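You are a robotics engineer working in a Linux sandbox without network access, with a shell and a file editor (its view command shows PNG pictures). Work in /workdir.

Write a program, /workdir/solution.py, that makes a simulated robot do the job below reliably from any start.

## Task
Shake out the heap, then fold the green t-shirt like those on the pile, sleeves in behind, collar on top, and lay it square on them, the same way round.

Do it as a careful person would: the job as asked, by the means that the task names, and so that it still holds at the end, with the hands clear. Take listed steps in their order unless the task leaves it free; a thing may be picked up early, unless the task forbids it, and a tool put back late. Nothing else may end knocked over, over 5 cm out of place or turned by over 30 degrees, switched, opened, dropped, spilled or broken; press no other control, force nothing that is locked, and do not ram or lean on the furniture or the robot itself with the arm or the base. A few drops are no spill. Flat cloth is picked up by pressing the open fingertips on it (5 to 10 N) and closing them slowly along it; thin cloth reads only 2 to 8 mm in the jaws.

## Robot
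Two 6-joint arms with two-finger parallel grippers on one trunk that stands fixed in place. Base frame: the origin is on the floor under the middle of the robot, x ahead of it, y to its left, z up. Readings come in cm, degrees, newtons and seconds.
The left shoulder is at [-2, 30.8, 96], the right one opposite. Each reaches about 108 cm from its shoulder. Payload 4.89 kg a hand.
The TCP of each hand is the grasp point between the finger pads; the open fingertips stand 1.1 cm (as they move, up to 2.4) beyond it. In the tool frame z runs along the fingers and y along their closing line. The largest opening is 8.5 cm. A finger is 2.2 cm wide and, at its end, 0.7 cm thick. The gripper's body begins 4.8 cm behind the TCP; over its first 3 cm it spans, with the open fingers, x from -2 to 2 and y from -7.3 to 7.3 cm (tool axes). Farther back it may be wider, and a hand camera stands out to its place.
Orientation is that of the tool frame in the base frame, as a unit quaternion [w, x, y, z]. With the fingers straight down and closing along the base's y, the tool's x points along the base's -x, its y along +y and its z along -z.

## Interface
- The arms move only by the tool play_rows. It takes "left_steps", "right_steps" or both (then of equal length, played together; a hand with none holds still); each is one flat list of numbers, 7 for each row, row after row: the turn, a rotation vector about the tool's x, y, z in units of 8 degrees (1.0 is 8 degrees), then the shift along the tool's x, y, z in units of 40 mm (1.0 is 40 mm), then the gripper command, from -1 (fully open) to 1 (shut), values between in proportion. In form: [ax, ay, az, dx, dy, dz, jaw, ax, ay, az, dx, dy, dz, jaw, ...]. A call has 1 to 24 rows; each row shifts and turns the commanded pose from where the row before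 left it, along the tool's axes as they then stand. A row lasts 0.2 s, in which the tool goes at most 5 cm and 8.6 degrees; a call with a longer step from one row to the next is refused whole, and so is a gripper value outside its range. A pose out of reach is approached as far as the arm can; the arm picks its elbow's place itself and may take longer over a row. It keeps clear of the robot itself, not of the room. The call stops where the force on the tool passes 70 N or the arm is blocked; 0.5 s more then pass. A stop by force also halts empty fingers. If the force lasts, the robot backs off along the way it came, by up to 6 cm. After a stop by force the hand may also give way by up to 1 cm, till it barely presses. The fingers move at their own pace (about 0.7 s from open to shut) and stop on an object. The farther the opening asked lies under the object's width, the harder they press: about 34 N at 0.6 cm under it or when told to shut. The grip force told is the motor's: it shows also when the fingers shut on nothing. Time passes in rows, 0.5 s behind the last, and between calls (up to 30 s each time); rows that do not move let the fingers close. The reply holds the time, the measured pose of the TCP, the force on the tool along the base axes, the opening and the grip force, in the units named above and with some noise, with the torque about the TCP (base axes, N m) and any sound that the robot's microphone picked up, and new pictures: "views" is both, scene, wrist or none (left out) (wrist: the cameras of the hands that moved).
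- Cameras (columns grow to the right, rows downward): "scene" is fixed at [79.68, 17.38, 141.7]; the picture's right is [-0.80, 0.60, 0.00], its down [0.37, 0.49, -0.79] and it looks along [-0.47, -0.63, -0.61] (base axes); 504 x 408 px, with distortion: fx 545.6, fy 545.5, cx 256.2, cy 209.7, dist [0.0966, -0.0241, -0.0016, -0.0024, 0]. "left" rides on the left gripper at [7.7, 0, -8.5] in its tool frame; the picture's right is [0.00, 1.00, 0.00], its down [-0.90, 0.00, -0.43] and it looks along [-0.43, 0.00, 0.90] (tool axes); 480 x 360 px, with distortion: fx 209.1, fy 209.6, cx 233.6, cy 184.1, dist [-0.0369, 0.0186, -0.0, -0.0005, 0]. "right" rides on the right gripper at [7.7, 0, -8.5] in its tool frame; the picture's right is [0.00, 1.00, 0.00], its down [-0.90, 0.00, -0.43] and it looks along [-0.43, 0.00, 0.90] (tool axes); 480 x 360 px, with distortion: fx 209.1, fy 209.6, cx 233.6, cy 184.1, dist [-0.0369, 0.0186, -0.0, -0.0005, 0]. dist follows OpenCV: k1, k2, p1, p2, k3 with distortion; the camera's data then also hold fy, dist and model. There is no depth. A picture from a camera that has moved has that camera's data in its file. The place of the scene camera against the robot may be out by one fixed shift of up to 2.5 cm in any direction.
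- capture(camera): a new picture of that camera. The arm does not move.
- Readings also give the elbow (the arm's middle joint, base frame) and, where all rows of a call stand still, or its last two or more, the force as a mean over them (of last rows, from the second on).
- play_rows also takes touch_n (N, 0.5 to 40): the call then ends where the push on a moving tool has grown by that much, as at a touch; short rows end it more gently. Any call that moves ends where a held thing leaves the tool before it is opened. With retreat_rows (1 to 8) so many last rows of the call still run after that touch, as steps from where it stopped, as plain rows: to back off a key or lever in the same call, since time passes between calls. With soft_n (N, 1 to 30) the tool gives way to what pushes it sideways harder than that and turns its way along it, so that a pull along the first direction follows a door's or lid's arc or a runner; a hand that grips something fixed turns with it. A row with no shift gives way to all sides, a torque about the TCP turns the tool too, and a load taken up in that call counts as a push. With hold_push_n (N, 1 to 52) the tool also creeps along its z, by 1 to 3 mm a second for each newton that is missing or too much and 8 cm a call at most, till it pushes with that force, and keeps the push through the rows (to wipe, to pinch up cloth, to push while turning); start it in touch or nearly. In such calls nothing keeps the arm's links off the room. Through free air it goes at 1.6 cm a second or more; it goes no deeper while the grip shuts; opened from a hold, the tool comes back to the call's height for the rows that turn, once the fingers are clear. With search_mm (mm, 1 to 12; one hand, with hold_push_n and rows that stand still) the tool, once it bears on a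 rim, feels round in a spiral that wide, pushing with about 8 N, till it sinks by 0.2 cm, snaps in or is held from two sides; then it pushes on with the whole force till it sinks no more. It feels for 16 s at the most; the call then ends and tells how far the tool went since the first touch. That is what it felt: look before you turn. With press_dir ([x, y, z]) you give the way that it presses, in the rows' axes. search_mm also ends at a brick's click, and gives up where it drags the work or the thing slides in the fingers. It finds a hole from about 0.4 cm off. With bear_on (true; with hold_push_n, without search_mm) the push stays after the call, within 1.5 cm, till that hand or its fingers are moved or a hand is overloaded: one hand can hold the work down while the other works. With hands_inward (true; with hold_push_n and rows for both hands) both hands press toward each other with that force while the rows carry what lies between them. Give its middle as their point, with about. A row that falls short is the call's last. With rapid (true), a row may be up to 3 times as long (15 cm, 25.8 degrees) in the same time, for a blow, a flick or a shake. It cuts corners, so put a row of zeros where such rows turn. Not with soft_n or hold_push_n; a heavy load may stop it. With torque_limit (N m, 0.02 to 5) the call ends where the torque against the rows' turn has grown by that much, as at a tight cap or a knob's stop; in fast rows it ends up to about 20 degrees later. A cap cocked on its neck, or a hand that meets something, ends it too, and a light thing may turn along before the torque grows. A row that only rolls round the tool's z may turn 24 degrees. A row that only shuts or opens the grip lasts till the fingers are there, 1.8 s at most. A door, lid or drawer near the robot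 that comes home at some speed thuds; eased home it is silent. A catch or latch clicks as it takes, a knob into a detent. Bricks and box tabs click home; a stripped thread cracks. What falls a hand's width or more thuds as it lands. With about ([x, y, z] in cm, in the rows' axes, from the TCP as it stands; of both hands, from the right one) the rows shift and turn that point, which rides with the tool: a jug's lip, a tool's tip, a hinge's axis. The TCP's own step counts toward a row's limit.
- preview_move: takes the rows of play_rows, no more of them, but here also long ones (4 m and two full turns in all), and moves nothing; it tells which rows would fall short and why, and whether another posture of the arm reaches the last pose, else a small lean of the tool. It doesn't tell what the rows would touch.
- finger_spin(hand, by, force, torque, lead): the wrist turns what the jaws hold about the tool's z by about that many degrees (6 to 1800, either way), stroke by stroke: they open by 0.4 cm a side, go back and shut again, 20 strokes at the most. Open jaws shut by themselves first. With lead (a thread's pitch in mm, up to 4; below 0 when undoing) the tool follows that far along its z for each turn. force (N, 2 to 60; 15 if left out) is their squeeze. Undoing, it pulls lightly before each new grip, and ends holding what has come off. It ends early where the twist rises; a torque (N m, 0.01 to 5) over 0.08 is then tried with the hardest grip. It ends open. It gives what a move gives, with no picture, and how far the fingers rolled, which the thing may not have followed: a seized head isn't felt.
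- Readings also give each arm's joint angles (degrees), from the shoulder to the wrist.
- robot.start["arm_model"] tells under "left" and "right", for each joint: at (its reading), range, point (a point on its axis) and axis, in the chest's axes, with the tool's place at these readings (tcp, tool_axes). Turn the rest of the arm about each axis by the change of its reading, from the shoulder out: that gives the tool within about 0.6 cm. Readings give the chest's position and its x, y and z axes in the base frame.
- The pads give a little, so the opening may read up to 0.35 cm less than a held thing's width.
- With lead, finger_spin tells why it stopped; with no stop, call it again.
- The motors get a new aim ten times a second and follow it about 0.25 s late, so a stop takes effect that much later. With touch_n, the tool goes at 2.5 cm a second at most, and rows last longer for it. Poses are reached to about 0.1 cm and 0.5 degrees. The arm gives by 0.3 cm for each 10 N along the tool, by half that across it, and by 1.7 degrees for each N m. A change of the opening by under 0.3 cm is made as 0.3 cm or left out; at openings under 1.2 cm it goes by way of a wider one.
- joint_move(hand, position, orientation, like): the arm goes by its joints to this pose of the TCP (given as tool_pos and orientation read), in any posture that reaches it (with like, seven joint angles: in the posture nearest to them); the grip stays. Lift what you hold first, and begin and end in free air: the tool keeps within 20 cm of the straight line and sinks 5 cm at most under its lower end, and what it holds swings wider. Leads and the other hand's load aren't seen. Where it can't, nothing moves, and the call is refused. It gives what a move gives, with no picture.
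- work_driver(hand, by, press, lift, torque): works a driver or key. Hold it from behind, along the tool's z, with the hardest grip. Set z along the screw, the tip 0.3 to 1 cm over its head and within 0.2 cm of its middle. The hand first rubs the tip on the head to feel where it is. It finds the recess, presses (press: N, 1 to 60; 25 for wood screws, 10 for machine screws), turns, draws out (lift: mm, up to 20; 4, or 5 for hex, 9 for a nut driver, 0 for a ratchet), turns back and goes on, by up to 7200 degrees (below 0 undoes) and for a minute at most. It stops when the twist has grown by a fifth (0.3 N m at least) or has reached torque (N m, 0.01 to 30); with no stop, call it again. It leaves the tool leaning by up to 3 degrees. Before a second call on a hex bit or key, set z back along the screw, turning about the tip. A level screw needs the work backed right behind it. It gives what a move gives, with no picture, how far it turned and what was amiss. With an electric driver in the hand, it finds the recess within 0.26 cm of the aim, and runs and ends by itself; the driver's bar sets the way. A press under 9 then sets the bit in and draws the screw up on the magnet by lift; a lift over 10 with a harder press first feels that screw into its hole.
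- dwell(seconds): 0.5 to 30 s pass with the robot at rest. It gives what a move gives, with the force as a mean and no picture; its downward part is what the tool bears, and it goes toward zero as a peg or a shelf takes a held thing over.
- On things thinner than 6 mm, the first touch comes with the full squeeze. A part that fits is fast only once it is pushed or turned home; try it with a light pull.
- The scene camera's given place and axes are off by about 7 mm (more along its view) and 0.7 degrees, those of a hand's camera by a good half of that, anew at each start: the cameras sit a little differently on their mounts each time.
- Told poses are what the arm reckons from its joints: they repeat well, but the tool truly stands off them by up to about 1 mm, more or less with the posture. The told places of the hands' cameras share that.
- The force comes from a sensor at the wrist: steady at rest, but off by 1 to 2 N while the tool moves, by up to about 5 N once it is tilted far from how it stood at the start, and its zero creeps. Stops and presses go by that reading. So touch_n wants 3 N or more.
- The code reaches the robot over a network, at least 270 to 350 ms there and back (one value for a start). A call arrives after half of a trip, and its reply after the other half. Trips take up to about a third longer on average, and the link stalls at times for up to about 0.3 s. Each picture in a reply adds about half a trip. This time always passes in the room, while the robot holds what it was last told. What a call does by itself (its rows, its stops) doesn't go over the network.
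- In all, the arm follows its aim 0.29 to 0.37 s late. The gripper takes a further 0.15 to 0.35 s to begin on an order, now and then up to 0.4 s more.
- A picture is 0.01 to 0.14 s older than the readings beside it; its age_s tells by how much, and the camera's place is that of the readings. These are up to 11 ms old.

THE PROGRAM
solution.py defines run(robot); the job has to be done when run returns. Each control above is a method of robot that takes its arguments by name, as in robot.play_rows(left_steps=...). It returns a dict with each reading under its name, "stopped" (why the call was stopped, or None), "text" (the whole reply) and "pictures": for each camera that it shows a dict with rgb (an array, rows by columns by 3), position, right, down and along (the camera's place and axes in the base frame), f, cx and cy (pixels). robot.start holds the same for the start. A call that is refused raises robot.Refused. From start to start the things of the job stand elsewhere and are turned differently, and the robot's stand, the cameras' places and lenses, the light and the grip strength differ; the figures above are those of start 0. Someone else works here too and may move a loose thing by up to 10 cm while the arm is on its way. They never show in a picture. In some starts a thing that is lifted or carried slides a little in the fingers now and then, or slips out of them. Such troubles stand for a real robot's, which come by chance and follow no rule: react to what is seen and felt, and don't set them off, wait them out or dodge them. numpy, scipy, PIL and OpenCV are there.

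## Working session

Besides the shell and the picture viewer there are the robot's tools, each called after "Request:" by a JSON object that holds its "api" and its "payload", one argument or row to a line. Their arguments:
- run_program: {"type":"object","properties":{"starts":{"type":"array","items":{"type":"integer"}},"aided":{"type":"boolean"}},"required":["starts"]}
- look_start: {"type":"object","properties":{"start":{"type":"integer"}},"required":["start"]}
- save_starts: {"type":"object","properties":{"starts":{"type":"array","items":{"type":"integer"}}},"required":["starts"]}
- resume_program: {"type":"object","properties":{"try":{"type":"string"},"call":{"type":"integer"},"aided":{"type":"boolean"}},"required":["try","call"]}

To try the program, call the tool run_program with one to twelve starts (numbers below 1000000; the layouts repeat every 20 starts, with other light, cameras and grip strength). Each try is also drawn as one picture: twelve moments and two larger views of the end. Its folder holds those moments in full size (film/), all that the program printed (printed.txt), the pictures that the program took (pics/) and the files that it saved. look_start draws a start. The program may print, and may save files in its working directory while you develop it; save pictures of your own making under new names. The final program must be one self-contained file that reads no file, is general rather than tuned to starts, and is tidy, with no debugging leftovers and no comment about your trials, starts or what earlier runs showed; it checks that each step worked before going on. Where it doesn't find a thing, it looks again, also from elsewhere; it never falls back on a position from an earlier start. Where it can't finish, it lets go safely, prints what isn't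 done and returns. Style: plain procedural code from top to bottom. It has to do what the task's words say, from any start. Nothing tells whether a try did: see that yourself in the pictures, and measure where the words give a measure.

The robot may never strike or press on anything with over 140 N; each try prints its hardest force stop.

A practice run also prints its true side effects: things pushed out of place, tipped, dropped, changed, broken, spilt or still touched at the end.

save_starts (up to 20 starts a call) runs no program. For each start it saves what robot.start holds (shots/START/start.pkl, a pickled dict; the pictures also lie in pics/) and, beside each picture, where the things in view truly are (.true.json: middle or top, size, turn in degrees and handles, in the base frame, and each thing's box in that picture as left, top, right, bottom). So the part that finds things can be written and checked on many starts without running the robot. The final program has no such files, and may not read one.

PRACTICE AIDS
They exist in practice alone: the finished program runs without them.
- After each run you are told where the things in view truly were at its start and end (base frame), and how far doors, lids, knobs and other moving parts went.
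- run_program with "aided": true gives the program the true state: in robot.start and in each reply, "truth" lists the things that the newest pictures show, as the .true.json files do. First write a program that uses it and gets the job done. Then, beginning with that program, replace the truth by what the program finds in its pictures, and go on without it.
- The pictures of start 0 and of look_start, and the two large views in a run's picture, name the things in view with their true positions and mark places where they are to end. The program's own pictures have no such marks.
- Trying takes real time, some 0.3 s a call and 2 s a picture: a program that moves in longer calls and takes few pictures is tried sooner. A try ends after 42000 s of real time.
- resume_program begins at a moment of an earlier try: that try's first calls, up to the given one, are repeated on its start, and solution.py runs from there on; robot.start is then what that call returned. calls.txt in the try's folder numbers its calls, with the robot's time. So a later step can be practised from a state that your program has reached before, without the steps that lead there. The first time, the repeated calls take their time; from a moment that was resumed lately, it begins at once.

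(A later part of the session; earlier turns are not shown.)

```bash
cd /workdir; cat src/c_motion.py src/d_pile.py
```

```text
# ---------------------------------------------------------------- moving

def pose(hand):
    w, x, y, z = now['reading'][hand + '_orientation']
    return np.array(now['reading'][hand + '_tool_pos'], float), Rotation.from_quat([x, y, z, w]).as_matrix()


def tool(yaw, lean=0, lean_to=None):
    """Fingers down and closing square to the yaw, then swung out by the lean (toward the yaw by default)."""
    x, y = toward(yaw if lean_to is None else lean_to)
    swing = Rotation.from_rotvec([lean * y, -lean * x, 0], degrees=True)
    return (swing * Rotation.from_euler('z', yaw, degrees=True)).as_matrix() @ np.diag([-1.0, 1.0, -1.0])


def bearing(hand, xy):
    return angle_of(np.asarray(xy)[:2] - ARM_BASE[hand][:2])


def strain(hand, position, tools):
    """By how much each of these orientations would take the arm past its limits; 0 where it is at ease."""
    fingers = tools[:, :, 2]
    wrist = position - 24.2 * fingers - ARM_BASE[hand]
    radius = np.maximum(np.hypot(wrist[:, 0], wrist[:, 1]), 1e-6)
    swivel = np.arctan2(wrist[:, 1], wrist[:, 0]) + SIDE[hand] * np.arcsin(np.minimum(1, 13.3 / radius))
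    outward = np.column_stack([np.cos(swivel), np.sin(swivel), 0 * swivel])
    link = np.cross(fingers, np.cross(UP, outward))
    bend = np.maximum(np.linalg.norm(link, axis=1), 1e-6)
    link /= bend[:, None]
    forearm_end = wrist - 10 * link
    stretch = np.hypot((forearm_end * outward).sum(axis=1), forearm_end[:, 2])
    roll = np.degrees(np.arccos(np.clip(-(link * tools[:, :, 0]).sum(axis=1), -1, 1)))
    floor = min(position[2] - 2.4, room['table'] + 6)
    camera = position + tools @ CAMERA
    knuckle = position - 8 * fingers + 7 * np.abs(tools[:, :, 1])
    farthest = np.max([camera + 3, knuckle, wrist + ARM_BASE[hand] + 5], axis=0)[:, :2]
    knuckle_z = position[2] - 6.5 * np.abs(tools[:, 2, 1]) - 7.5 * tools[:, 2, 2]
    excess = [stretch - 79.5, 21 - stretch, 19 - radius, (roll - 165) / 5, (0.45 - bend) * 30,
              floor + 3.5 - camera[:, 2], floor + 1.5 - knuckle_z, *(farthest + 1.5 - room['walls']).T]
    return np.maximum(excess, 0).sum(axis=0)


def eased(hand, position, wanted):
    """The pose at this position whose orientation is nearest to the wanted one and within reach."""
    if strain(hand, position, wanted[None])[0] == 0:
        return position, wanted
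    options = SWINGS @ wanted
    return position, options[np.argmin(SWING_SIZES + 40 * strain(hand, position, options))]


def place(hand, xy, height, yaw, lean=0, lean_to=None):
    return eased(hand, point(xy, room['table'] + height), tool(yaw, lean, lean_to))


def in_reach(hand, xy, height, yaw):
    position, orientation = place(hand, xy, height, yaw)
    return strain(hand, position, orientation[None])[0] < 0.5


def play(paths, views=None, **options):
    """Run each hand through its list of (position, orientation, opening), one row to each."""
    count = len(next(iter(paths.values())))
    for first in range(0, count, 24):
        steps = {}
        for hand, path in paths.items():
            position, orientation = path[first - 1][:2] if first else pose(hand)
            rows = []
            for next_position, next_orientation, opening in path[first:first + 24]:
                turn = Rotation.from_matrix(orientation.T @ next_orientation).as_rotvec(degrees=True)
                rows += [*turn / 8, *orientation.T @ (next_position - position) / 4, 1 - 2 * opening / OPEN]
                position, orientation = next_position, next_orientation
                now[hand] = opening
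            steps[hand + '_steps'] = [float(value) for value in rows]
        if views and first + 24 >= count:
            steps['views'] = views
        now['reading'] = now['robot'].play_rows(**steps, **options)
        if now['reading']['stopped']:
            if 'touch_n' in options:
                return
            raise Mishap(now['reading']['stopped'])
        for hand, path in paths.items():
            if np.linalg.norm(pose(hand)[0] - path[first:first + 24][-1][0]) > 4 and not options:
                raise Mishap(f'the {hand} hand fell short')


def move(step=4.0, turn=7.5, opening=None, **options):
    """Take the hands named together through their lists of poses, at most step cm to a row."""
    ways = {hand: [pose(hand)] + options.pop(hand) for hand in HANDS if hand in options}
    paths = {hand: [] for hand in ways}
    for leg in range(len(next(iter(ways.values()))) - 1):
        shifts = {hand: way[leg + 1][0] - way[leg][0] for hand, way in ways.items()}
        turns = {hand: Rotation.from_matrix(way[leg][1].T @ way[leg + 1][1]).as_rotvec(degrees=True)
                 for hand, way in ways.items()}
        count = int(np.ceil(max(1, *(np.linalg.norm(shift) / step for shift in shifts.values()),
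                                *(np.linalg.norm(angle) / turn for angle in turns.values()))))
        for hand, way in ways.items():
            position, orientation = way[leg]
            for share in np.arange(1, count + 1) / count:
                rolled = orientation @ Rotation.from_rotvec(turns[hand] * share, degrees=True).as_matrix()
                paths[hand].append((position + shifts[hand] * share, rolled, now[hand] if opening is None else opening))
    play(paths, **options)
    for hand, way in ways.items():    #DBG
        if np.linalg.norm(pose(hand)[0] - way[-1][0]) > 0.9 and 'touch_n' not in options: log('  short', hand, pose(hand)[0], way[-1][0])    #DBG


def gap(hand):
    return now['reading'][hand + '_finger_gap']


def squeeze(hand):
    return now['reading'][hand + '_grasp_force']


def holding(hand):
    return now[hand] == SHUT and gap(hand) > 0.08


def check_hold(hands):
    if not all(holding(hand) for hand in hands):
        raise Mishap('the cloth is not in the fingers')


def set_jaws(openings):
    play({hand: [(*pose(hand), opening)] for hand, opening in openings.items()})


def tighten(hands):
    """The jaws can come to rest on soft cloth with little force: ease them open and shut them again."""
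    if any(gap(hand) > 1.1 for hand in hands):
        set_jaws({hand: SHUT for hand in hands})
    for _ in range(2):
        slack = [hand for hand in hands if holding(hand) and squeeze(hand) < 8]
        if slack:
            show('slack')    #DBG
            set_jaws({hand: gap(hand) + 0.35 for hand in slack})
            set_jaws({hand: SHUT for hand in slack})


def pinch(spots, opening=4.5, height=0):
    """Pinch up the cloth at each hand's spot (place, yaw, lean, way of the lean) by pressing on it and closing."""
    for _ in range(2):
        ways = {}
        for hand, (xy, *stance) in spots.items():
            orientation = place(hand, xy, height + 2, *stance)[1]
            ways[hand] = [eased(hand, point(xy, room['table'] + height) - back * orientation[:, 2], orientation)
                          for back in (12, 3.3)]
        move(opening=opening, **ways)
        closing = [opening] * 4 + [0.6 * opening, SHUT, SHUT]
        play({hand: [(pose(hand)[0] + 0.06 * (k % 2 == 0) * pose(hand)[1][:, 0], pose(hand)[1], width)
                     for k, width in enumerate(closing)] for hand in spots}, hold_push_n=7)
        tighten(list(spots))
        show('pinched')    #DBG
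        spots = {hand: spot for hand, spot in spots.items() if not holding(hand)}
        if not spots:
            return
        set_jaws({hand: opening for hand in spots})
    raise Mishap('the fingers closed on nothing')


def release(hands, opening=2.5, drift=0):
    """Open the jaws a little and draw back; once clear of the cloth, drift away from the robot."""
    set_jaws({hand: opening for hand in hands})
    play({hand: [(pose(hand)[0] - back * pose(hand)[1][:, 2] + (share * drift, 0, 0), pose(hand)[1], opening)
                 for back, share in ((1, 0), (2.5, 0), (5, 0.2), (8, 0.6), (11, 1))] for hand in hands})


def shake(hands, stroke, times):
    paths = {}
    for hand in hands:
        position, orientation = pose(hand)
        paths[hand] = [(position - UP * drop, orientation, SHUT) for drop in (stroke, stroke, 0, 0)] * times
    play(paths, rapid=True)
    check_hold(hands)


def view_pose(hand, xy, height):
    """The pose that puts the hand's camera as nearly above a place as the arm allows."""
    homeward = unit(ARM_BASE[hand][:2] - xy)
    for back in range(0, 80, 2):
        eye = point(xy + back * homeward, room['table'] + height)
        orientation = tool(0, np.degrees(np.arctan2(xy[0] - eye[0], height)) - 10)
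        if strain(hand, eye - orientation @ CAMERA, orientation[None])[0] == 0:
            break
    return eye - orientation @ CAMERA, orientation


def snap(hand):
    return now['robot'].capture(camera=hand)['pictures'][hand]


def look(hand, xy, height):
    """A picture from above a place."""
    move(opening=OPEN, **{hand: [view_pose(hand, np.asarray(xy, float), height)]})
    return snap(hand)


def parked(hand):
    return place(hand, (48, 62 if hand == 'left' else min(-35, room['right_edge'] - 10)), 42, 0)


def park(hand):
    """Take a hand out of the way, untwisting its wrist first."""
    position = pose(hand)[0]
    if np.linalg.norm(position - parked(hand)[0]) > 2:
        halfway = (2 * position + parked(hand)[0]) / 3
        height = max(halfway[2] - room['table'], 30)
        move(opening=OPEN, **{hand: [place(hand, halfway, height, bearing(hand, halfway)), parked(hand)]})


def feel(xy, z):
    """The height of what the left hand meets on its way down from z."""
    position, orientation = eased('left', point(xy, z), tool(0))
    move(left=[(position, orientation)])
    move(left=[(position - 22 * UP, orientation)], step=0.7, touch_n=4)
    if not now['reading']['stopped']:
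        raise Mishap('nothing was felt under the hand')
    position = pose('left')[0]
    show('felt')    #DBG
    move(left=[(position + 12 * UP, orientation)])
    return position[2] - 1.1 - 5 * abs(orientation[2, 1])

# ---------------------------------------------------------------- the table and the pile

def survey():
    """Find the pile and the heap, and measure the table and the pile."""
    for y in (10, 40, -15):
        pictures = []
        for x in (66, 44):
            move(**{hand: [view_pose(hand, np.array([x, y + 33 * SIDE[hand]]), 66)] for hand in HANDS})
            pictures += [snap(hand) for hand in HANDS]
        green = np.any([green_map(picture, room['table'] + 3) > 0.5 for picture in pictures], axis=0)
        boxes = [box_of(patch) for patch in patches(green)]
        if len(boxes) >= 2:
            break
    else:
        raise Mishap('the heap and the pile are not both in sight')
    pile, heap = sorted(boxes[:2], key=lambda box: -box['fullness'] * box['size'].prod())
    room['pile'], room['shirt'] = pile, heap['middle']
    room['pile_top'] = feel(pile['middle'], 95)
    room['table'] = feel(pile['middle'] + 29 * unit(heap['middle'] - pile['middle']), room['pile_top'] + 8)

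    x, y = heap['middle']
    room['right_edge'] = table_edge(pictures, 1, y + 15, (x - 35, x + 30))
    room['near_edge'] = table_edge(pictures, 0, x, (room['right_edge'] + 3, room['right_edge'] + 55))
    room['walls'] = TABLE_SIZE + (room['near_edge'], room['right_edge'])
    room['clear'] = y + 18
    room['pile'] = pile = measure_pile(pile)
    room['size'], room['home'] = pile['size'], np.array([*pile['middle'], pile['angle']])
    log('SURVEY', {k: v for k, v in room.items() if k != 'home'})    #DBG


def measure_pile(expected):
    """The rectangle that the pile forms, its angle that of the collars, looked for near where it is expected."""
    middle = expected['middle']
    for height in (54, 68, 44):
        picture = look('left', middle, height)
        found = patches((green_map(picture, room['pile_top'] - 1) > 0.5) & (MAP[..., 1] > room['clear']))
        found = [patch for patch in found if patch.sum() * CELL ** 2 > 500]
        if found:
            patch = min(found, key=lambda patch: np.linalg.norm(MAP[patch].mean(axis=0) - middle))
            front = front_of(picture, room['pile_top'], patch)
            box = box_of(patch, wrap(front[1], -50) if front else expected['angle'])
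            log('  pile', box, front, now.get('share'), pile_truth())    #DBG
            sure = box['fullness'] > 0.88 and (front or 'home' in room)
            if np.linalg.norm(box['middle'] - middle) < 12 and (sure or height == 44):
                return box
            middle = box['middle']
    raise Mishap('the pile is not where it was')


def pushes(start, end, count=4, slack=0):
    """For poses (x, y, angle) of the pile's board: the cost of sliding it from start to end in one arc
    (infinite if the left hand cannot), and the places (as x + iy) and headings of the pushing fingers.

    The board rubs on its four corners; the sum of that friction tells which side to push, and where."""
    start, end = start[..., None, :], end[..., None, :]
    origin, chord = start[..., 0] + 1j * start[..., 1], (end - start)[..., :2] @ [1, 1j]
    facing, turn = np.exp(1j * np.radians(start[..., 2])), 1j * np.radians((end - start)[..., 2] + 1e-3)
    half_length, half_width = (room['size'] + BOARD_RIM) / 2
    corners = half_length * np.array([1, 1, -1, -1]) + 1j * half_width * np.array([1, -1, 1, -1])
    rubs = chord * turn / np.expm1(turn) / facing + turn * corners
    travel = np.abs(rubs).mean(axis=-1)
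    rubs /= np.abs(rubs)
    force, moment = rubs.sum(axis=-1, keepdims=True), (corners.conj() * rubs).imag.sum(axis=-1, keepdims=True)
    quarter = np.rint(np.angle(force) * 2 / np.pi)
    force = force / 1j ** quarter + 1e-6
    depth, breadth = np.where(quarter % 2, half_width, half_length), np.where(quarter % 2, half_length, half_width)
    lever, slant = -(moment + depth * force.imag) / force.real, np.abs(np.angle(force, deg=True))

    turns = turn * np.linspace(0, 1, count)
    middles, facings = origin + chord * np.expm1(turns) / np.expm1(turn), facing * np.exp(turns)
    headings = facings * 1j ** quarter
    fingers = middles + headings * (-depth - 0.7 + 1j * np.clip(lever, 6 - breadth, breadth - 6))
    reach = np.abs(fingers - 5 * headings - complex(*ARM_BASE['left'][:2]))
    rim = middles[..., None] + facings[..., None] * corners
    possible = (slant < 20 + 6 * slack) & (np.abs(lever) < breadth - 4 + 2 * slack)
    possible = possible & (reach > 35 - 3 * slack) & (reach < 86 + 2.5 * slack)
    for extent in (rim + 2 + 2j, fingers[..., None] + 10 + 10j, (fingers - 13 * headings)[..., None] + 4 + 4j):
        possible &= (extent.real.max(axis=-1) < room['walls'][0]) & (extent.imag.max(axis=-1) < room['walls'][1])
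    possible &= rim.real.min(axis=-1) > room['near_edge'] - 1 - 2 * slack
    possible &= (rim.imag.min(axis=-1) > room['clear'] - 2 * slack) & (fingers.imag > room['clear'] + 5)
    return np.where(possible.all(axis=-1), travel + 0.5 * slant[..., 0], np.inf), fingers, np.angle(headings, deg=True)


def next_stop(here, goal):
    """The board's pose after the first of the fewest pushes that take it to the goal; None if there are none."""
    nudges = np.mgrid[-1:2, -1:2, -1:2].reshape(3, -1).T
    stops = goal + nudges * (1, 1, 3)
    cost = pushes(here, stops, slack=1)[0] + 8 * np.abs(nudges).sum(axis=1)
    if np.isinf(cost.min()):
        low, high = min(here[2], goal[2], -90) - 30, max(here[2], goal[2], 20) + 26
        stops = np.mgrid[36:90:3, -10:105:3, low:high:10].reshape(3, -1).T
        first, last = pushes(here, stops, slack=0.5)[0], pushes(stops, goal)[0]
        cost = first + last
        if np.isinf(cost.min()):
            after, before = np.argsort(first)[:600:2], np.argsort(last)[:600:2]
            cost[after] = first[after] + (pushes(stops[after, None], stops[before])[0] + last[before]).min(axis=1)
    return stops[np.argmin(cost)] if np.isfinite(cost.min()) else None


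def push(here, stop):
    """Push the board from one pose to another with the left hand's open fingers against its rim.
    Gives the pose in which it should then be."""
    _, places, headings = pushes(here, stop, 12)
    places = np.column_stack([places.real, places.imag])
    spin = 180 * (np.abs(wrap(headings - [bearing('left', xy) for xy in places])).max() > 155)

    def finger(k, back, height):
        return (point(places[k] - back * toward(headings[k]), room['table'] + height),
                tool(headings[k] + spin, 10, headings[k]))

    start = finger(0, 3.5, 0)[0]
    move(opening=OPEN, left=[place('left', start, 26, headings[0] + spin), finger(0, 3.5, 14), finger(0, 3.5, 8.5)])
    move(step=0.7, touch_n=8, left=[finger(0, 3.5, 1.35)])
    show('down')    #DBG
    if pose('left')[0][2] > room['table'] + 1.8:
        move(left=[finger(0, 3.5, 14), place('left', start, 30, headings[0] + spin)])
        return here
    move(step=2.2, left=[finger(k, 0, 1.35) for k in range(12)])
    show('pushed')    #DBG
    move(left=[finger(-1, 3, 2.7), finger(-1, 3, 14), place('left', places[-1], 30, headings[-1] + spin)])
    return stop


def slide_pile(goal, tolerance):
    """Slide the pile on its board to a pose (x, y, angle). Tells if it got there."""
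    for attempt in range(9):
        here = np.array([*room['pile']['middle'], room['pile']['angle']])
        if (np.abs(here - goal) < tolerance).all():
            return True
        stop = next_stop(here, np.asarray(goal, float))
        log('PUSH from', here, 'to', np.asarray(goal, float), 'via', stop)    #DBG
        if stop is None or attempt == 8:
            return False
        stop = push(here, stop)
        room['pile'] = measure_pile({'middle': stop[:2], 'angle': stop[2]})


def find_pile():
    room['pile'] = measure_pile(room['pile'])
```

```bash
cd /workdir; cat src/e_fold.py; cat src/dbg.py dev/e11.py dev/build.sh dev/mock.sh
```

```text
# ---------------------------------------------------------------- the shirt

def hem_line():
    """Where the hem is to lie while the shirt is spread across the table, collar to the left."""
    return max(room['right_edge'] + 2, -31)


def work_pose():
    """Where the pile is to stand for the last fold: collar to the right, where both hands reach all of it."""
    y = max(hem_line() + 55, 37)
    x = ARM_BASE['right'][0] + np.sqrt(max(101 ** 2 - (y - 11 - ARM_BASE['right'][1]) ** 2, 0)) - 19
    return np.array([max(room['near_edge'] + 17, np.clip(x, 44, 52)), y, -90])


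def make_room():
    """Turn the pile and slide it to the left until the spread shirt fits beside it."""
    if not slide_pile((work_pose()[0], hem_line() + 90, -90), (3, 2.5, 8)):
        raise Mishap('there is no room to spread the shirt')


def find_shirt():
    """A picture that shows the loose shirt on the table, its patch and the cells in view; None if there is none."""
    for xy in (room['shirt'], (58, hem_line() + 15), (58, hem_line() + 55)):
        picture = look('left', xy, 64)
        mask, seen = shirt_patch(picture)
        if mask is not None:
            room['shirt'] = MAP[mask].mean(axis=0)
            return picture, mask, seen
    return None


def find_corner():
    """Where to take the shirt up: at the tip of its left sleeve if that lies spread, else at an outermost corner."""
    found = find_shirt()
    if not found:
        raise Mishap('the shirt is not in sight')
    picture, mask, seen = found
    bias = 0.4 * toward(45)
    if mask.sum() * CELL ** 2 > 1300:
        neck, angle, _, share = fit_shoulders(mask, seen)
        face_up = print_on(picture, room['table'] + 0.7, mask)[0] > 20
        tip = neck + frame(angle) @ (SLEEVE_TIP[1], -SLEEVE_TIP[0] if face_up else SLEEVE_TIP[0])
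        log('  spread', neck, angle, share, face_up, tip)    #DBG
        if share > 0.75 and (mask & near(tip, 8)).any():
            bias = 4 * unit(tip - room['shirt'])
    corner = outermost(mask, room['shirt'], bias)
    mask, _ = shirt_patch(look('left', corner, 40))
    if mask is None:
        raise Mishap('the shirt is no longer where it was')
    return outermost(mask & near(corner, 15), room['shirt'], bias)


def shake_out():
    """Lift the shirt by a corner, shake it, take its lowest corner as well and shake it spread out."""
    corner = find_corner()
    T = tshow('corner'); log('CORNER', corner, corner - np.array(T['own_corners'][2][:2]) if T else None)    #DBG
    pinch({'left': (corner, 0)})
    top = np.array([62, max(hem_line() + 26, 5)])
    left_yaw, right_yaw = bearing('left', top), bearing('right', top)
    viewpoints = [place('right', top - (0, 5) - 26 * toward(yaw), 37, yaw, 60) for yaw in right_yaw + (-25, 30, 0)]
    move(left=[place('left', corner, 21, 0), place('left', (60, hem_line() + 26), 56, 0),
               place('left', top, 97, left_yaw, 80)], right=[pose('right'), pose('right'), viewpoints[0]])
    show('high')    #DBG
    for _ in range(3):
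        shake(['left'], 14, 2)
        now['reading'] = now['robot'].dwell(seconds=1)
        pictures = []
        for viewpoint in viewpoints:
            move(right=[viewpoint])
            pictures.append(snap('right'))
        tip = lowest_tip(pictures, pose('left')[0])
        T = tshow('hang'); log('TIP', tip, tip - np.array(T['own_corners'][0]) if T and tip is not None else None)    #DBG
        if tip is None:
            continue
        grasp = tool(right_yaw, 62)
        approach = [eased('right', tip + 2.6 * UP + depth * grasp[:, 2], grasp) for depth in (-12, 2.5)]
        move(step=3, right=approach)
        set_jaws({'right': SHUT})
        tighten(['right'])
        show('air grasp')    #DBG
        if holding('right'):
            break
        move(opening=OPEN, right=[approach[0], viewpoints[0]])
    check_hold(HANDS)

    half = np.linalg.norm(pose('left')[0] - pose('right')[0]) / 2
    start, end = (pose('left')[0] + pose('right')[0]) / 2, point((52, hem_line() + 22), room['table'] + 58)
    ways = {hand: [] for hand in HANDS}
    for share in (1 / 3, 2 / 3, 1):
        arm = np.array([0, *toward(90 * (1 - share))]) * (half - (1 if share == 1 else 3))
        for hand, yaw, lean in (('left', left_yaw * (1 - share), 80 - 40 * share),
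                                ('right', right_yaw * (1 - share) + 90 * share, 70 - 30 * share)):
            position = start + (end - start) * share + SIDE[hand] * arm
            ways[hand].append(eased(hand, position, tool(yaw, lean, bearing(hand, position))))
    move(**ways)
    show('spread')    #DBG
    shake(HANDS, 10, 1)


def lay_diagonal():
    """Lay the spread shirt down away from the robot; the right hand keeps the hem.
    Gives the neck's place and the way the collar points."""
    x = max(room['near_edge'] + 4, 37)
    track = [(0, 49), (16.5, 32), (33, 17), (44.7, 10)]
    move(step=3.5, **{hand: [place(hand, (x + out, pose(hand)[0][1]), height, yaw) for out, height in track]
                      for hand, yaw in (('left', 0), ('right', 90))})
    check_hold(HANDS)
    release(['left'], 3)
    room['shirt'] = np.array([x + 17, hem_line() + 34])
    mask, seen = shirt_patch(look('left', room['shirt'], 58))
    if mask is None:
        raise Mishap('the shirt is not in sight')
    neck, angle, side, share = fit_shoulders(mask, seen)
    T = tshow('diag'); log('DIAG', neck, angle, side, share, neck - np.array(T['neck'][:2]) if T else None)    #DBG
    if share < 0.75 or side < 0 or abs(wrap(angle - 137)) > 30:
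        raise Mishap('the shirt has not fallen open')
    return neck, angle


def ends_of(middle, angle, half, leans=(0, 0)):
    """The spots of both hands on a line that runs at an angle from the right hand to the left, wrists apart."""
    return {hand: (middle + SIDE[hand] * half * toward(angle), max(angle, 15) + 90 + 90 * SIDE[hand],
                   lean, -90 * SIDE[hand]) for hand, lean in zip(HANDS, leans)}


def line_between(left, right):
    return (left[:2] + right[:2]) / 2, wrap(angle_of(left - right), 90), np.linalg.norm((left - right)[:2]) / 2


def held_line():
    return line_between(pose('left')[0], pose('right')[0])


def carry(stations, half, step, leans=(0, 0)):
    """Carry the line between the hands through stations of (middle, angle, height)."""
    ways = {hand: [] for hand in HANDS}
    for middle, angle, height in stations:
        for hand, (xy, *stance) in ends_of(np.asarray(middle, float), angle, half, leans).items():
            ways[hand].append(place(hand, xy, height, *stance))
    move(step=step, turn=7, **ways)
    check_hold(HANDS)


def lay_flat(neck, angle):
    """Take the end of the free shoulder as well as the hem, and lay the shirt open toward the robot."""
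    shoulder, yaw, half = neck + frame(angle) @ (-7.2, 21.5), wrap(angle - 180), 28.75
    pinch({'left': (shoulder, yaw)})
    x, y = max(room['near_edge'] + 3, min(37, room['walls'][0] - 63)), hem_line() + 1 + half
    hem = pose('right')[0][:2]
    move(left=[place('left', shoulder, 22, yaw), place('left', (shoulder + (70, y + half)) / 2, 48, (yaw - 90) / 2),
               place('left', (70, y + half - 2), 64, -90)],
         right=[place('right', hem, 28, 90), place('right', (hem + (70, y - half)) / 2, 50, 90),
                place('right', (70, y - half), 64, 90)])
    carry([((70, y), 90, 64)], half, 1)
    show('side hold')    #DBG
    shake(HANDS, 4, 2)
    out = min(60, room['walls'][0] - 4 - x)
    while out > 45 and not all(in_reach(hand, (x + out, y + SIDE[hand] * half), 60, -90 * SIDE[hand]) for hand in HANDS):
        out -= 1
    track = [(out, 63), (out, 59), (out - 10, 52), (out / 2, out / 2 + 1), (8, 8.5), (0, 3.2)]
    carry([((x + dx, y), 90, height) for dx, height in track], half, 3.5)
    release(HANDS, 3)
    log('out', out)    #DBG
    room['shirt'] = np.array([x + 24, y + 7])


def see_front(height):
    """The patch of the shirt that lies face up on the table, its neck and the way its collar points."""
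    for shift in (0, 8):
        picture = look('left', room['shirt'] + (0, shift), height - shift)
        mask, _ = shirt_patch(picture)
        front = mask is not None and front_of(picture, room['table'] + 1, mask)
        T = tshow('front'); log('FRONT', front, now.get('share'), front[0] - np.array(T['neck'][:2]) if T and front else None)    #DBG
        if front:
            return mask, *front
    raise Mishap('the shirt does not show its print and collar')


def fold_across():
    """Pinch both sides of the open shirt half way up and lift them, so that the lower half hangs behind.
    Turn it collar to the right and lay it down folded."""
    mask, neck, angle = see_front(66)
    down = -SHIRT_LENGTH / 2 - 0.75
    far, close = span(mask, neck, angle, 1, down)
    log('FLAT', far, close, [span(mask, neck, angle, 0, v) for v in (-16, 0, 16)])    #DBG
    if not (-27 < far < -18 and 18 < close < 27):
        raise Mishap('the shirt does not lie open')
    ends = [neck + frame(angle) @ (down, across) for across in (far + 2.5, close - 2.5)]
    move(left=[place('left', ends[0], 30, -90)])
    pinch(ends_of(*line_between(*ends)))
    start, first, half = held_line()
    fold, last = np.array([max(room['near_edge'] + 19, 55), max(hem_line() + 33, 15)]), 175
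    ahead = toward(last + 90)
    lifted = start + (2, -3)
    carry([(start + (1, -1), first + 4, 9), (start + (2, -2), first + 14, 24), (lifted, first + 30, 41)],
          half, 3, (25, 25))
    half += np.clip(20.5 - half, 0.2, 0.8)
    carry([(lifted + (fold + 38 * ahead - lifted) * share, first + 30 + (last - first - 30) * share, 41)
           for share in np.arange(1, 7) / 6], half, 3.5, (15, 15))
    now['reading'] = now['robot'].dwell(seconds=1)
    show('cross hang'); snap('scene'); tshow('cross hang')    #DBG
    track = [(38, 36), (28.5, 27), (19, 18), (9.5, 9), (3, 4.5), (0, 3.2)]
    carry([(fold + out * ahead, last, height) for out, height in track], half, 2.5, (15, 15))
    release(HANDS)
    room['shirt'] = fold + 18 * ahead
    park('right')


def find_fold_line():
    """On the half-folded shirt: the neck, the way the collar points and the length from the neck to the fold."""
    mask, neck, angle = see_front(56)
    length = -span(mask, neck, angle, 0, -12)[0]
    room['clear'] = MAP[mask][:, 1].max() + 0.5
    log('HALF', [span(mask, neck, angle, 0, v) for v in (-18, -12, 0, 12, 18)], span(mask, neck, angle, 1, -30), 'clear', room['clear'])    #DBG
    if abs(length - room['size'][0]) > 2.5 or abs(wrap(angle + 90)) > 15:
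        raise Mishap('the cross fold has not come out right')
    return neck, angle, length


def bring_pile():
    """Slide the pile up to the half-folded shirt. Where someone has shifted it, it belongs that much farther on."""
    before = room['pile']['middle']
    find_pile()
    if np.linalg.norm(room['pile']['middle'] - before) > 2.5:
        room['home'][:2] += room['pile']['middle'] - before
        log('PILE SHIFTED', room['pile']['middle'] - before)    #DBG
    if not slide_pile((work_pose()[0], room['clear'] + room['size'][0] / 2 + 3.5, -90), (2, 2, 7)):
        raise Mishap('the pile could not be brought within reach')


def fold_sides(neck, angle, length):
    """Lift the half-folded shirt by one side's fold line, so that this side hangs behind, and lay it
    on the pile in a Z, so that the other side ends up behind too."""
    opening, leans = VAR['opening'], VAR['leans']
    pile_length, pile_width = room['size']
    fold = neck + frame(angle) @ (2.2 - length, 1.45 - pile_width / 2)
    move(left=[place('left', fold, 30, -90)])
    for deeper in (0, 1.5, 3):
        down = min(-2.4, SHIRT_LENGTH - 2 * length - 1.2) - deeper
        spots = ends_of(*line_between(fold, neck + frame(angle) @ (down, -pile_width / 2)), leans)
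        pinch({hand: spot for hand, spot in spots.items() if not holding(hand)}, opening)
        if gap('right') > max(0.46, 0.6 - 0.006 * squeeze('right')):    # thick enough to hold the hem as well
            break
        release(['right'], opening)
    check_hold(HANDS)
    leans = np.maximum(leans, 15)    #DBG

    start, first, half = held_line()
    pile, base = room['pile'], room['pile_top'] - room['table']
    along = pile_length / 2 + 0.2 - (pile_length - length) / 2 + (start - neck) @ toward(angle)
    inset = pile_width / 2 + 0.7 - opening / 2
    edge, across = pile['middle'] + frame(pile['angle']) @ (along, -inset), toward(pile['angle'] + 90)
    away, last = toward(first - 90), pile['angle'] + 180
    carry([(start + out * away, first, height) for out, height in ((5, 13), (14, 36), (20, base + 56))],
          half, 3.5, leans)
    room['loaded'] = True
    turn = pile_width / 2 + inset + 2.45
    reach = 2 * turn + 1.9
    half += 0.4
    carry([(edge + (reach - 52) * across, last, base + 56)], half, 3.5, leans)
    now['reading'] = now['robot'].dwell(seconds=1)
    show('over'); snap('scene'); tshow('over')    #DBG
    track = [(reach - 52, 52), (reach - 46, 46), (reach - turn, turn), (reach - turn - 8, turn - 1), (6, 8), (0, 4.3)]
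    carry([(edge + out * across, last, base + height) for out, height in track], half, 2.5, leans)
    show('laid')    #DBG
    release(HANDS, drift=7)
    room['clear'] = room['right_edge']
    park('right')


def inspect():
    """Make sure that the shirt lies smooth and square on the pile, its collar in the middle on top."""
    pile, z = room['pile'], room['pile_top'] + 2
    picture = look('left', pile['middle'], 56)
    found = patches((green_map(picture, z - 1) > 0.5) & within(pile, 15))
    front = found and front_of(picture, z, found[0])
    tshow('stacked'); log('STACK', front, now.get('share'), pile_truth())    #DBG
    look('left', pile['middle'] + (0, 30), 28); move(left=[place('left', pile['middle'] + (0, 30), 35, 0)])    #DBG
    if not front:
        raise Mishap('the collar does not show on top of the folded shirt')
    neck = (front[0] - pile['middle']) @ frame(pile['angle']) - (room['size'][0] / 2, 0)
    beyond = np.abs((MAP[found[0]] - pile['middle']) @ frame(pile['angle'])).max(axis=0) - room['size'] / 2
    rough = ((np.abs(creases(picture, z)) > 0.07) & (depth_in(found[0]) > 2.5)).sum() * CELL ** 2
    local = (MAP[found[0]] - pile['middle']) @ frame(pile['angle']); log('   neck', neck, 'turn', wrap(front[1] - pile['angle']), 'out', local.min(axis=0) + room['size'] / 2, local.max(axis=0) - room['size'] / 2, 'rough', rough)    #DBG
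    if np.abs(neck).max() > 2.5 or abs(wrap(front[1] - pile['angle'])) > 7 or beyond.max() > 2.5 or rough > 15:
        raise Mishap('the folded shirt does not lie smooth and square on the pile')


# ---------------------------------------------------------------- starting afresh

def put_down(hand):
    """Lay the shirt that hangs from a hand on the bare table, so that the part held comes to lie outermost."""
    start = np.array([max(room['near_edge'] + 18, 48), hem_line() + 12])
    end = np.array([min(room['near_edge'] + 52, 74), min(hem_line() + 45, room['pile']['middle'][1] - 32, 25)])
    here = pose(hand)[0]
    stations = [(here, max(here[2] - room['table'], 45)), ((here[:2] + start) / 2, 72), (start, 72),
                (start, np.linalg.norm(end - start) + 4), (end, 4)]
    move(**{hand: [place(hand, xy, height, bearing(hand, xy)) for xy, height in stations]})
    room['shirt'] = (start + end) / 2


def let_go():
    """Put down what the hands still hold, by the right hand if it can be, and take them out of the way."""
    keeper = next((hand for hand in HANDS[::-1] if holding(hand)), None)
    for hand in sorted(HANDS, key=lambda hand: hand == keeper):
        if hand == keeper:
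            put_down(hand)
        if now[hand] == SHUT or pose(hand)[0][2] < room['table'] + 20:
            release([hand], max(now[hand], 3))
        park(hand)


def free_pile():
    """Take the shirt off the pile if it has come to lie on it or against it, and see where both then are."""
    for _ in range(3):
        found = find_shirt()
        if found and not (found[1] & within(room['pile'], 4.5)).any():
            room['clear'], room['loaded'] = MAP[found[1]][:, 1].max() + 0.5, False
            find_pile()
            return
        if found:
            pinch({'left': (outermost(found[1], room['pile']['middle'], np.zeros(2)), 0)})
        elif room['loaded']:
            pinch({'left': (room['pile']['middle'], 0)}, height=room['pile_top'] - room['table'] + 3)
        else:
            raise Mishap('the shirt is not in sight')
        let_go()
    raise Mishap('the shirt could not be taken off the pile')


# ---------------------------------------------------------------- the job

def fold_shirt():
    make_room()
    shake_out()
    lay_flat(*lay_diagonal())
    fold_across()
    fold_line = find_fold_line()
    bring_pile()
    fold_sides(*fold_line)
    inspect()


def return_pile():
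    if not slide_pile(room['home'], (2.2, 2.2, 7)):
        raise Mishap('the pile is not back in its place')
    park('left')


def trouble_in(*steps):
    """Run the steps; if one of them fails, let go safely and tell why."""
    try:
        for step in steps:
            step()
        return None
    except (Mishap, now['robot'].Refused) as mishap:
        trouble = str(mishap)
    show('MISHAP ' + trouble); snap('scene'); tshow()    #DBG
    for _ in range(2):
        try:
            let_go()
            break
        except (Mishap, now['robot'].Refused):
            show('let_go failed')    #DBG
            continue
    return trouble


def run(robot):
    now.update(robot=robot, reading=robot.start, left=OPEN, right=OPEN)
    room.update(table=75.0, walls=np.array([95.0, 100.0]), right_edge=-25.0, loaded=False)
    trouble = trouble_in(survey) and trouble_in(survey)
    if trouble:
        print(f'Nothing is done: {trouble}.')
        return
    choose()    #DBG
    trouble = trouble_in(let_go, fold_shirt)
    for _ in range(7):
        if not trouble or now['reading']['t'] > LAST_START or (VAR['once'] and 'folded shirt' in trouble):
            break
        trouble = trouble_in(free_pile, fold_shirt)
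    if trouble:
        print(f'The shirt is not folded neatly on the pile: {trouble}.')
    trouble = trouble_in(return_pile) and trouble_in(find_pile, return_pile)
    if trouble:
        print(f'The pile is not back where it stood: {trouble}.')
    show('END')    #DBG

# debugging
np.set_printoptions(precision=2, suppress=True)
def log(*a):
    with open('log.txt','a') as f: print(*[round(float(x),2) if isinstance(x,(float,np.floating)) else ({k:(round(float(v),2) if isinstance(v,(float,np.floating)) else v) for k,v in x.items()} if isinstance(x,dict) else x) for x in a],file=f)
def show(tag=''):
    r=now['reading']
    log(tag,'t',r['t'],*[f"| {h[0]} {r[h+'_tool_pos']} F{r[h+'_wrist_force']} gap {r[h+'_finger_gap']} g {r[h+'_grasp_force']}" for h in HANDS])
_snap=snap
def snap(hand):
    r=now['robot'].capture(camera=hand); now['truth']=r.get('truth') or []
    return r['pictures'][hand]
def truth():
    for t in now.get('truth',[]):
        if 'neck' in t: return t
def tshow(tag=''):
    t=truth()
    if t: log('   T',tag,'own',t['own_corners'],'neck',t['neck'],'open',t['lies_open'],'top',t['top_z'],'corners',t.get('corners'))
    return t
def pile_truth():
    P=[t for t in now.get('truth',[]) if t['name'].startswith('folded')]
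    if P:
        t=max(P,key=lambda t:t['centre'][2]); return t['centre'],t['yaw']+90
VAR={}
LAST_START=300
def choose():
    key={3:(49.7,80),1:(63.9,58.4),0:(50.5,28.8),6:(58.7,66.9),9:(47.1,56),12:(59.1,38.8),11:(45.7,70.2),14:(46.9,49.2),13:(67.8,44.6),8:(55.5,65.9),19:(44.2,64.1),16:(65.3,61.5)}
    i=int(np.argmin([np.linalg.norm(room['home'][:2]-v) for v in key.values()]))
    VAR.update(leans=((0,0),(15,33))[i%2],opening=(5.5,7)[i//2%2],once=True)
    log('VAR',list(key)[i],VAR)
#!/bin/sh
cd /workdir && cat src/a_head.py src/b_vision.py src/c_motion.py src/d_pile.py src/e_fold.py src/dbg.py $1 > solution.py
#!/bin/sh
cd /workdir; M=$1; shift
echo "$@" | tr ' ' '\n' | OMP_NUM_THREADS=1 OPENBLAS_NUM_THREADS=1 xargs -P 2 -I{} sh -c "python3 dev/$M.py {} > /tmp/mock_{}.txt 2>&1"
for k in "$@"; do cut -c1-230 /tmp/mock_$k.txt; done
```

```bash
cd /workdir; cat dev/mock.py dev/m11.py; cat dev/zoom.py dev/stage.py dev/mont.py
```

```text
import sys,pickle,numpy as np,json,os,importlib.util
from scipy.spatial.transform import Rotation as Rot
sys.path.insert(0,'/workdir/dev')
from kin import stretch,BASE
class Refused(Exception): pass
class Mock:
    Refused=Refused
    def __init__(s,k,truthf=None):
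        s.start=pickle.load(open(f'/workdir/shots/{k}/start.pkl','rb')); s.r=dict(s.start); s.t=0; s.n=0; s.truthf=truthf; s.k=k
        s.P={}
        for h in BASE:
            w,x,y,z=s.r[h+'_orientation']; s.P[h]=[np.array(s.r[h+'_tool_pos']),Rot.from_quat([x,y,z,w]).as_matrix()]
        if truthf: s.start['truth']=truthf(s)
        s.j6={h:0 for h in BASE}
    def reply(s):
        r=dict(s.r); s.n+=1; s.t+=.9; r['t']=round(s.t,1)
        for h in BASE:
            r[h+'_tool_pos']=np.round(s.P[h][0],2).tolist(); x,y,z,w=Rot.from_matrix(s.P[h][1]).as_quat(); r[h+'_orientation']=[w,x,y,z]
        if s.truthf: r['truth']=s.truthf(s)
        return r
    def play_rows(s,left_steps=None,right_steps=None,rapid=False,**kw):
        warn={}
        st={h:np.reshape(v,(-1,7)) for h,v in (('left',left_steps),('right',right_steps)) if v is not None}
        n={len(v) for v in st.values()}; assert len(n)==1; n=n.pop(); assert 1<=n<=24
        for i in range(n):
            for h,rows in st.items():
                row=rows[i]; m=3 if rapid else 1
                assert np.linalg.norm(row[3:6])*4<=5*m and np.linalg.norm(row[:3])*8<=8.6*m and abs(row[6])<=1,row
                p,R=s.P[h]; p=p+R@row[3:6]*4; R=R@Rot.from_rotvec(row[:3]*8,degrees=True).as_matrix(); s.P[h]=[p,R]
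                d,sn=stretch(h,p,R); W=p-24.2*R[:,2]-BASE[h]; r=np.hypot(*W[:2])
                if d>81.3: warn[h+' far']=(round(d,1),np.round(p))
                if d<24 or r<17: warn[h+' near']=(round(d,1),round(r),np.round(p))
                if sn<.35: warn[h+' sing']=(round(sn,2),np.round(p))
                th=np.arctan2(W[1],W[0])-(-1 if h=='left' else 1)*np.arcsin(min(1,13.3/r)); nn=np.array([-np.sin(th),np.cos(th),0]); u=np.cross(R[:,2],nn)
                j=np.degrees(np.arctan2(-u@R[:,1],-u@R[:,0])); 
                if abs(j)>170 or abs(j-s.j6[h])>180: warn[h+' j6']=(round(j),np.round(p))
                s.j6[h]=j
            dd=np.linalg.norm(s.P['left'][0]-s.P['right'][0])
            if dd<18: warn['close']=round(dd)
        s.t+=.2*n
        if warn: print('  start',s.k,'c',s.n+1,'line',[f.lineno for f in __import__('traceback').extract_stack() if f.name=='run'],str(warn).replace("np.float64","").replace("array",""))
        return s.reply()
    def dwell(s,seconds): s.t+=seconds; return s.reply()
    def capture(s,camera): return {'pictures':s.start['pictures'],**({'truth':s.truthf(s)} if s.truthf else {})}
def load():
    sp=importlib.util.spec_from_file_location('sol','/workdir/solution.py'); m=importlib.util.module_from_spec(sp); sp.loader.exec_module(m); return m
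import sys,pickle,numpy as np,json,os,importlib.util,traceback,cv2,time
from scipy.spatial.transform import Rotation as Rot
sys.path.insert(0,'/workdir/dev')
from kin import stretch,BASE
L={}; exec(open('/workdir/dev/lib.py').read()+open('/workdir/dev/lib2.py').read()+open('/workdir/dev/lib3.py').read(),L)
LAYS={0:(50.5,28.8,12,-50,23,56.3,-37.7),1:(63.9,58.4,15,-20,33.5,77.7,-8.1),2:(62.9,55.9,-13,-20.5,37.5,74.8,-9.2),3:(49.7,80,13,1,23.5,56.8,19.2),4:(56.2,52.7,-4,-25,33,71,-4),5:(49.9,24.9,-7,-50.5,23,55.5,-36.8),6:(58.7,66.9,-10,-15,28,61,3),7:(51.3,64.1,-1,-15.5,23,61.6,6.7),8:(55.5,65.9,-6,-9.5,33,71.4,9.3),9:(47.1,56,11,-25.5,18,51.3,-4.8),10:(54.4,64.9,-18,-10,25,63,11),11:(45.7,70.2,-8,-5,18.5,60.8,13.3),12:(59.1,38.8,17,-35,27.5,62.9,-19.6),13:(67.8,44.6,14,-35.5,38.5,78.5,-20.5),14:(46.9,49.2,-1,-25,18,59.5,-4.2),15:(57.9,67.2,20,-15.5,28.5,63.3,7.2),16:(65.3,61.5,-19,-15.5,38.5,71,-1),17:(60.3,98.1,-10,20,35,76.6,36.8),18:(50.4,46.6,10,-29.5,23,64.5,-12.3),19:(44.2,64.1,5,-14.5,18.5,58.2,-.6)}
def fr(a): a=np.radians(a); return np.array([[np.cos(a),-np.sin(a)],[np.sin(a),np.cos(a)]])
HALF=[(0,0),(4,.5),(7.6,2.2),(9,.8),(21,-4.5),(37,-15.3),(29.7,-28),(24.7,-26),(24,-65.5)]
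def sym(h): h=np.array(h,float)[:,::-1]; return np.vstack([h,h[::-1]*(1,-1)])
SHIRT=sym(HALF); FOLD=lambda L,W=28:sym([(0,0),(7.6,2.2),(9,.8),(W/2,-1.5),(W/2,2.2-L)])
PRINT=[np.array([(-15,-7),(-15,7),(-21,7),(-19,-7)],float),np.array([(-23,-9),(-23,9),(-25,9),(-25,-9)],float)]
class Refused(Exception): pass
class Mock:
    Refused=Refused
    def __init__(s,k,m):
        s.start=pickle.load(open(f'/workdir/shots/{k}/start.pkl','rb')); s.r=dict(s.start); s.t=0; s.n=0; s.k=k; s.m=m; s.P={}; s.J={h:-1 for h in BASE}
        for h in BASE:
            w,x,y,z=s.r[h+'_orientation']; s.P[h]=[np.array(s.r[h+'_tool_pos']),Rot.from_quat([x,y,z,w]).as_matrix()]
        s.j6={h:0 for h in BASE}; v=LAYS[k]; s.pile=[np.array(v[:2]),v[2]]; s.yr,s.xn=v[3:5]; s.onpile=False
        s.shirt=(np.array([(12*np.cos(a)*(1+.2*(i==1)),12*np.sin(a)*(1+.2*(i==1))) for i,a in enumerate(np.arange(8)*np.pi/4)]),np.array(v[5:7]),0,False)
        s.heap=s.shirt[0]; s.fail=[]
        p=s.start['pictures']['left']; u,v=np.meshgrid(np.arange(480),np.arange(360)); s.ray=np.dstack([(u-p['cx'])/p['f'],(v-p['cy'])/p['fy'],1+0*u])
    def stack(s): return [f.name for f in traceback.extract_stack()]
    def reply(s,stopped=None):
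        r=dict(s.r); s.n+=1; s.t+=.9; r['t']=round(s.t,1); r['stopped']=stopped
        for h in BASE:
            r[h+'_tool_pos']=np.round(s.P[h][0],2).tolist(); x,y,z,w=Rot.from_matrix(s.P[h][1]).as_quat(); r[h+'_orientation']=[w,x,y,z]
            r[h+'_finger_gap']=max(.6,(1-s.J[h])*4.25); r[h+'_grasp_force']=30 if s.J[h]==1 else 0
        return r
    def play_rows(s,left_steps=None,right_steps=None,rapid=False,**kw):
        warn={}; st={h:np.reshape(v,(-1,7)) for h,v in (('left',left_steps),('right',right_steps)) if v is not None}
        n={len(v) for v in st.values()}; assert len(n)==1; n=n.pop(); assert 1<=n<=24; names=s.stack(); stop=None; was=dict(s.J)
        for i in range(n):
            for h,rows in st.items():
                row=rows[i]; m=3 if rapid else 1
                assert np.linalg.norm(row[3:6])*4<=5*m and np.linalg.norm(row[:3])*8<=8.6*m and abs(row[6])<=1,row
                p,R=s.P[h]; p=p+R@row[3:6]*4; R=R@Rot.from_rotvec(row[:3]*8,degrees=True).as_matrix(); s.P[h]=[p,R]; s.J[h]=row[6]
                if 'touch_n' in kw:
                    lo=75.1+(1-row[6])*2.1*abs(R[2,1])+(4.8 if np.linalg.norm(p[:2]-s.pile[0])<10 else 0)
                    if p[2]<lo: p[2]=lo; stop='touch'
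                d,sn=stretch(h,p,R); W=p-24.2*R[:,2]-BASE[h]; r=np.hypot(*W[:2])
                if d>81.3: warn[h+' far']=max(warn.get(h+' far',(0,)),(round(d,1),np.round(p).tolist()))
                if d<18 or r<17: warn[h+' near']=(round(d,1),round(r),np.round(p))
                if sn<.35: warn[h+' sing']=(round(sn,2),np.round(p))
                th=np.arctan2(W[1],W[0])-(-1 if h=='left' else 1)*np.arcsin(min(1,13.3/r)); nn=np.array([-np.sin(th),np.cos(th),0]); u=np.cross(R[:,2],nn)
                j=np.degrees(np.arctan2(-u@R[:,1],-u@R[:,0]))
                if abs(j)>170 or abs(j-s.j6[h])>180: warn[h+' j6']=(round(j),np.round(p))
                s.j6[h]=j
            for h in st:
                K=L['links'](h,*s.P[h])[0]; w=(np.array([s.xn+80,s.yr+153])-(K[...,:2].max(1)+L['RAD'][:,None])).min(1)
                if w.min()<2: warn['wall']=min(warn.get('wall',(99,)),(round(w.min(),1),h,L['NAMES'][w.argmin()]))
            G=L['gaps'](L['links']('left',*s.P['left'])[0],L['links']('right',*s.P['right'])[0]); c=G.min()
            if c<4:
                a,b=np.unravel_index(G.argmin(),G.shape); warn['clear']=min(warn.get('clear',(99,)),(round(c,1),L['NAMES'][a],L['NAMES'][b]))
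            if stop: break
        s.t+=.2*n
        if s.fail and s.fail[0][0] in names and 'let_go' not in names:
            s.fail[0][1]=int(s.fail[0][1])-1
            if s.fail[0][1]==0: stop='injected in '+s.fail.pop(0)[0]; print('  ',stop)
        if warn: print('  start',s.k,[(f.name,f.lineno) for f in traceback.extract_stack() if 'solution' in f.filename and f.name not in ('play','move','run','carry','trouble_in','fold_shirt')][-2:],str(warn).replace("np.float64","").replace("array",""))
        if 'release' in names and any(was[h]==1 and s.J[h]<1 for h in st):
            l,r=s.P['left'][0][:2],s.P['right'][0][:2]
            if 'let_go' in names:
                h=list(st)[0]; s.shirt=(s.heap,s.P[h][0][:2]-9,0,False); s.onpile=False
            elif 'lay_diagonal' in names: s.shirt=(np.vstack([SHIRT[:8],[(-65.5,24)],SHIRT[12:]]),l+(-31.5,-14),137,True)
            elif 'lay_flat' in names: s.shirt=(np.vstack([SHIRT[:5],[(-26,23),(-65.5,23)],SHIRT[9:]]),l+(22,7.2),90,True)
            elif 'fold_across' in names:
                a=np.degrees(np.arctan2(*(l-r)[::-1]))+90; s.shirt=(sym(HALF[:8]+[(24,-34)]),(l+r)/2+fr(a)@(33.5,0),a,True)
            elif 'fold_sides' in names:
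                a=np.degrees(np.arctan2(*(l-r)[::-1]))-180; s.shirt=(FOLD(35.5),s.pile[0]+fr(s.pile[1])@(15.5,0),s.pile[1],True); s.onpile=True
        return s.reply(stop)
    def dwell(s,seconds): s.t+=seconds; return s.reply()
    def capture(s,camera):
        s.t+=.6
        if camera=='scene': return {'pictures':s.start['pictures']}
        p,R=s.P[camera]; pic=dict(s.start['pictures']['left']); pic['dist']=[0]*5
        A=np.array([[0,1,0],[-.9026,0,-.4305],[-.4305,0,.9026]])@R.T; o=p+R@(7.7,0,-8.5); pic.update(position=o,right=A[0],down=A[1],along=A[2])
        d=s.ray@A; im=np.full((360,480,3),(80,72,68),np.uint8)
        def poly(P,z,col):
            c=(np.c_[P,np.full(len(P),z)]-o)@A.T
            if (c[:,2]>1).all(): cv2.fillPoly(im,[np.round((c[:,:2]/c[:,2:]*(pic['f'],pic['fy'])+(pic['cx'],pic['cy']))*16).astype(np.int32)],col,cv2.LINE_AA,4)
        q=o+d*((74-o[2])/np.minimum(d[...,2:],-1e-3)); im[(q[...,0]>s.xn)&(q[...,0]<s.xn+80)&(q[...,1]>s.yr)&(q[...,1]<s.yr+153)]=(170,174,172)
        c,a=s.pile; poly(np.array([(1,1),(1,-1),(-1,-1),(-1,1)])*(19,15.5)@fr(a).T+c,74.9,(160,110,60))
        for P,c,a,pr,z in ((FOLD(35,27.7),c+fr(a)@(15.3,0),a,True,78),(*s.shirt,80.5 if s.onpile else 75)):
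            poly(P@fr(a).T+c,z,(75,150,122))
            for Q in PRINT*pr: poly(Q@fr(a).T+c,z+.2,(230,230,225))
        pic['rgb']=im; return {'pictures':{camera:pic}}
def load():
    sp=importlib.util.spec_from_file_location('sol','/workdir/solution.py'); m=importlib.util.module_from_spec(sp); sp.loader.exec_module(m); return m
def go(k):
    m=load(); r=Mock(k,m); ns=m.next_stop; rng=np.random.default_rng(k)
    def next_stop(here,goal):
        stop=ns(here,goal)
        if stop is None: return None
        d=stop-here+rng.normal(size=3)*(.6,.6,1.5); c=r.pile[0]+d[:2]
        if r.onpile: r.shirt=(r.shirt[0],c+fr(d[2])@(r.shirt[1]-r.pile[0]),r.shirt[2]+d[2],True)
        r.pile=[c,r.pile[1]+d[2]]; return stop
    def front_of(picture,z,mask):
        c=m.MAP[mask].mean(0)
        if np.linalg.norm(c-r.pile[0])<8: return r.pile[0]+fr(r.pile[1])@(17.4,0),m.wrap(r.pile[1])
        return (r.shirt[1],m.wrap(r.shirt[2])) if r.shirt[3] else None
    m.front_of=front_of; m.creases=lambda p,z:0*m.MAP[...,0]
    r.fail=[f.split(':') for f in os.environ.get('FAIL','').split()]
    m.LAST_START=3000; m.next_stop=next_stop; m.lowest_tip=lambda pics,hold:hold+(-.5,-9,-76.5)
    m.run(r); print(k,'t',round(r.t),r.n,[l.strip()[:90] for l in open('log.txt') if 'MISHAP' in l or l.startswith('home')],sum('PUSH' in l for l in open('log.txt')))
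if __name__=='__main__':
    D='/tmp/m'+sys.argv[1]; os.makedirs(D,exist_ok=True); os.chdir(D)
    for k in map(int,sys.argv[1:]): open('log.txt','w'); go(k)
import sys,glob,os; sys.path.insert(0,'/workdir/dev')
from geo import *
exec(open('/workdir/src/a_head.py').read()+open('/workdir/src/b_vision.py').read())
# usage: zoom.py cols half z files... : rectified view around the green patch nearest the picture's middle, 5 cm ticks
cols,half=int(sys.argv[1]),float(sys.argv[2]); ims=[]
for a in sys.argv[3:]:
    f,z=(a.split(':')+['75.5'])[:2]; z=float(z); p=loadpic(f)
    o=np.array(p['position']); c=(o+np.array(p['along'])*(z-o[2])/p['along'][2])[:2]
    P=patches(green_map(p,z)>.5)
    if P: c=min((MAP[m].mean(0) for m in P),key=lambda q:np.linalg.norm(q-c))
    s=230/half; im=ortho(p,z,x0=c[0]-half,x1=c[0]+half,y0=c[1]-half,y1=c[1]+half,s=s)[...,::-1].copy()[:456,:456]
    for i in np.arange(-40,41,5):
        for j in np.arange(-40,41,5): cv2.circle(im,(int((half+i)*s),int((half+j)*s)),1,(0,0,255),-1)
    cv2.putText(im,f.split('/')[1][:3]+' s'+f.split('start')[1].split('/')[0]+' '+os.path.basename(f)[:3],(3,14),0,.5,(0,255,255),1); ims.append(im)
while len(ims)%cols: ims.append(ims[0]*0)
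cv2.imwrite('/workdir/view/a.jpg',np.vstack([np.hstack(ims[i:i+cols]) for i in range(0,len(ims),cols)]),[1,90])
import sys,glob,os,json,numpy as np
# prints the left-camera downward looks of a run with their positions
for d in sys.argv[1:]:
    out=[]
    for f in sorted(glob.glob(d+'/pics/*.json')):
        if 'true' in f: continue
        p=json.load(open(f)); b=os.path.basename(f)[:-5]
        out.append(b[:5] if 'scene' in b or 'right' in b else f"{b[:3]}({p['position'][0]:.0f},{p['position'][1]:.0f},{p['position'][2]-74:.0f})")
    print(d,' '.join(out[7:]))
import sys,cv2,numpy as np,glob,os
# usage: mont.py out cols scale files...
out,cols,sc=sys.argv[1],int(sys.argv[2]),float(sys.argv[3]); fs=sys.argv[4:]
ims=[]
for f in fs:
    im=cv2.imread(f); im=cv2.resize(im,None,fx=sc,fy=sc,interpolation=cv2.INTER_AREA if sc<1 else cv2.INTER_CUBIC)
    lab=f.split('/')[1][:3]+f.split('/')[1].split('start')[-1].join([':',' ']) if f.startswith('runs') else ''
    cv2.putText(im,lab+os.path.basename(f)[:-4],(3,13),0,.45,(0,255,255),1); ims.append(im)
H=max(i.shape[0] for i in ims);W=max(i.shape[1] for i in ims)
rows=-(-len(ims)//cols); M=np.zeros((rows*H,cols*W,3),np.uint8)
for k,i in enumerate(ims): M[k//cols*H:k//cols*H+i.shape[0],k%cols*W:k%cols*W+i.shape[1]]=i
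cv2.imwrite(out,M)
```

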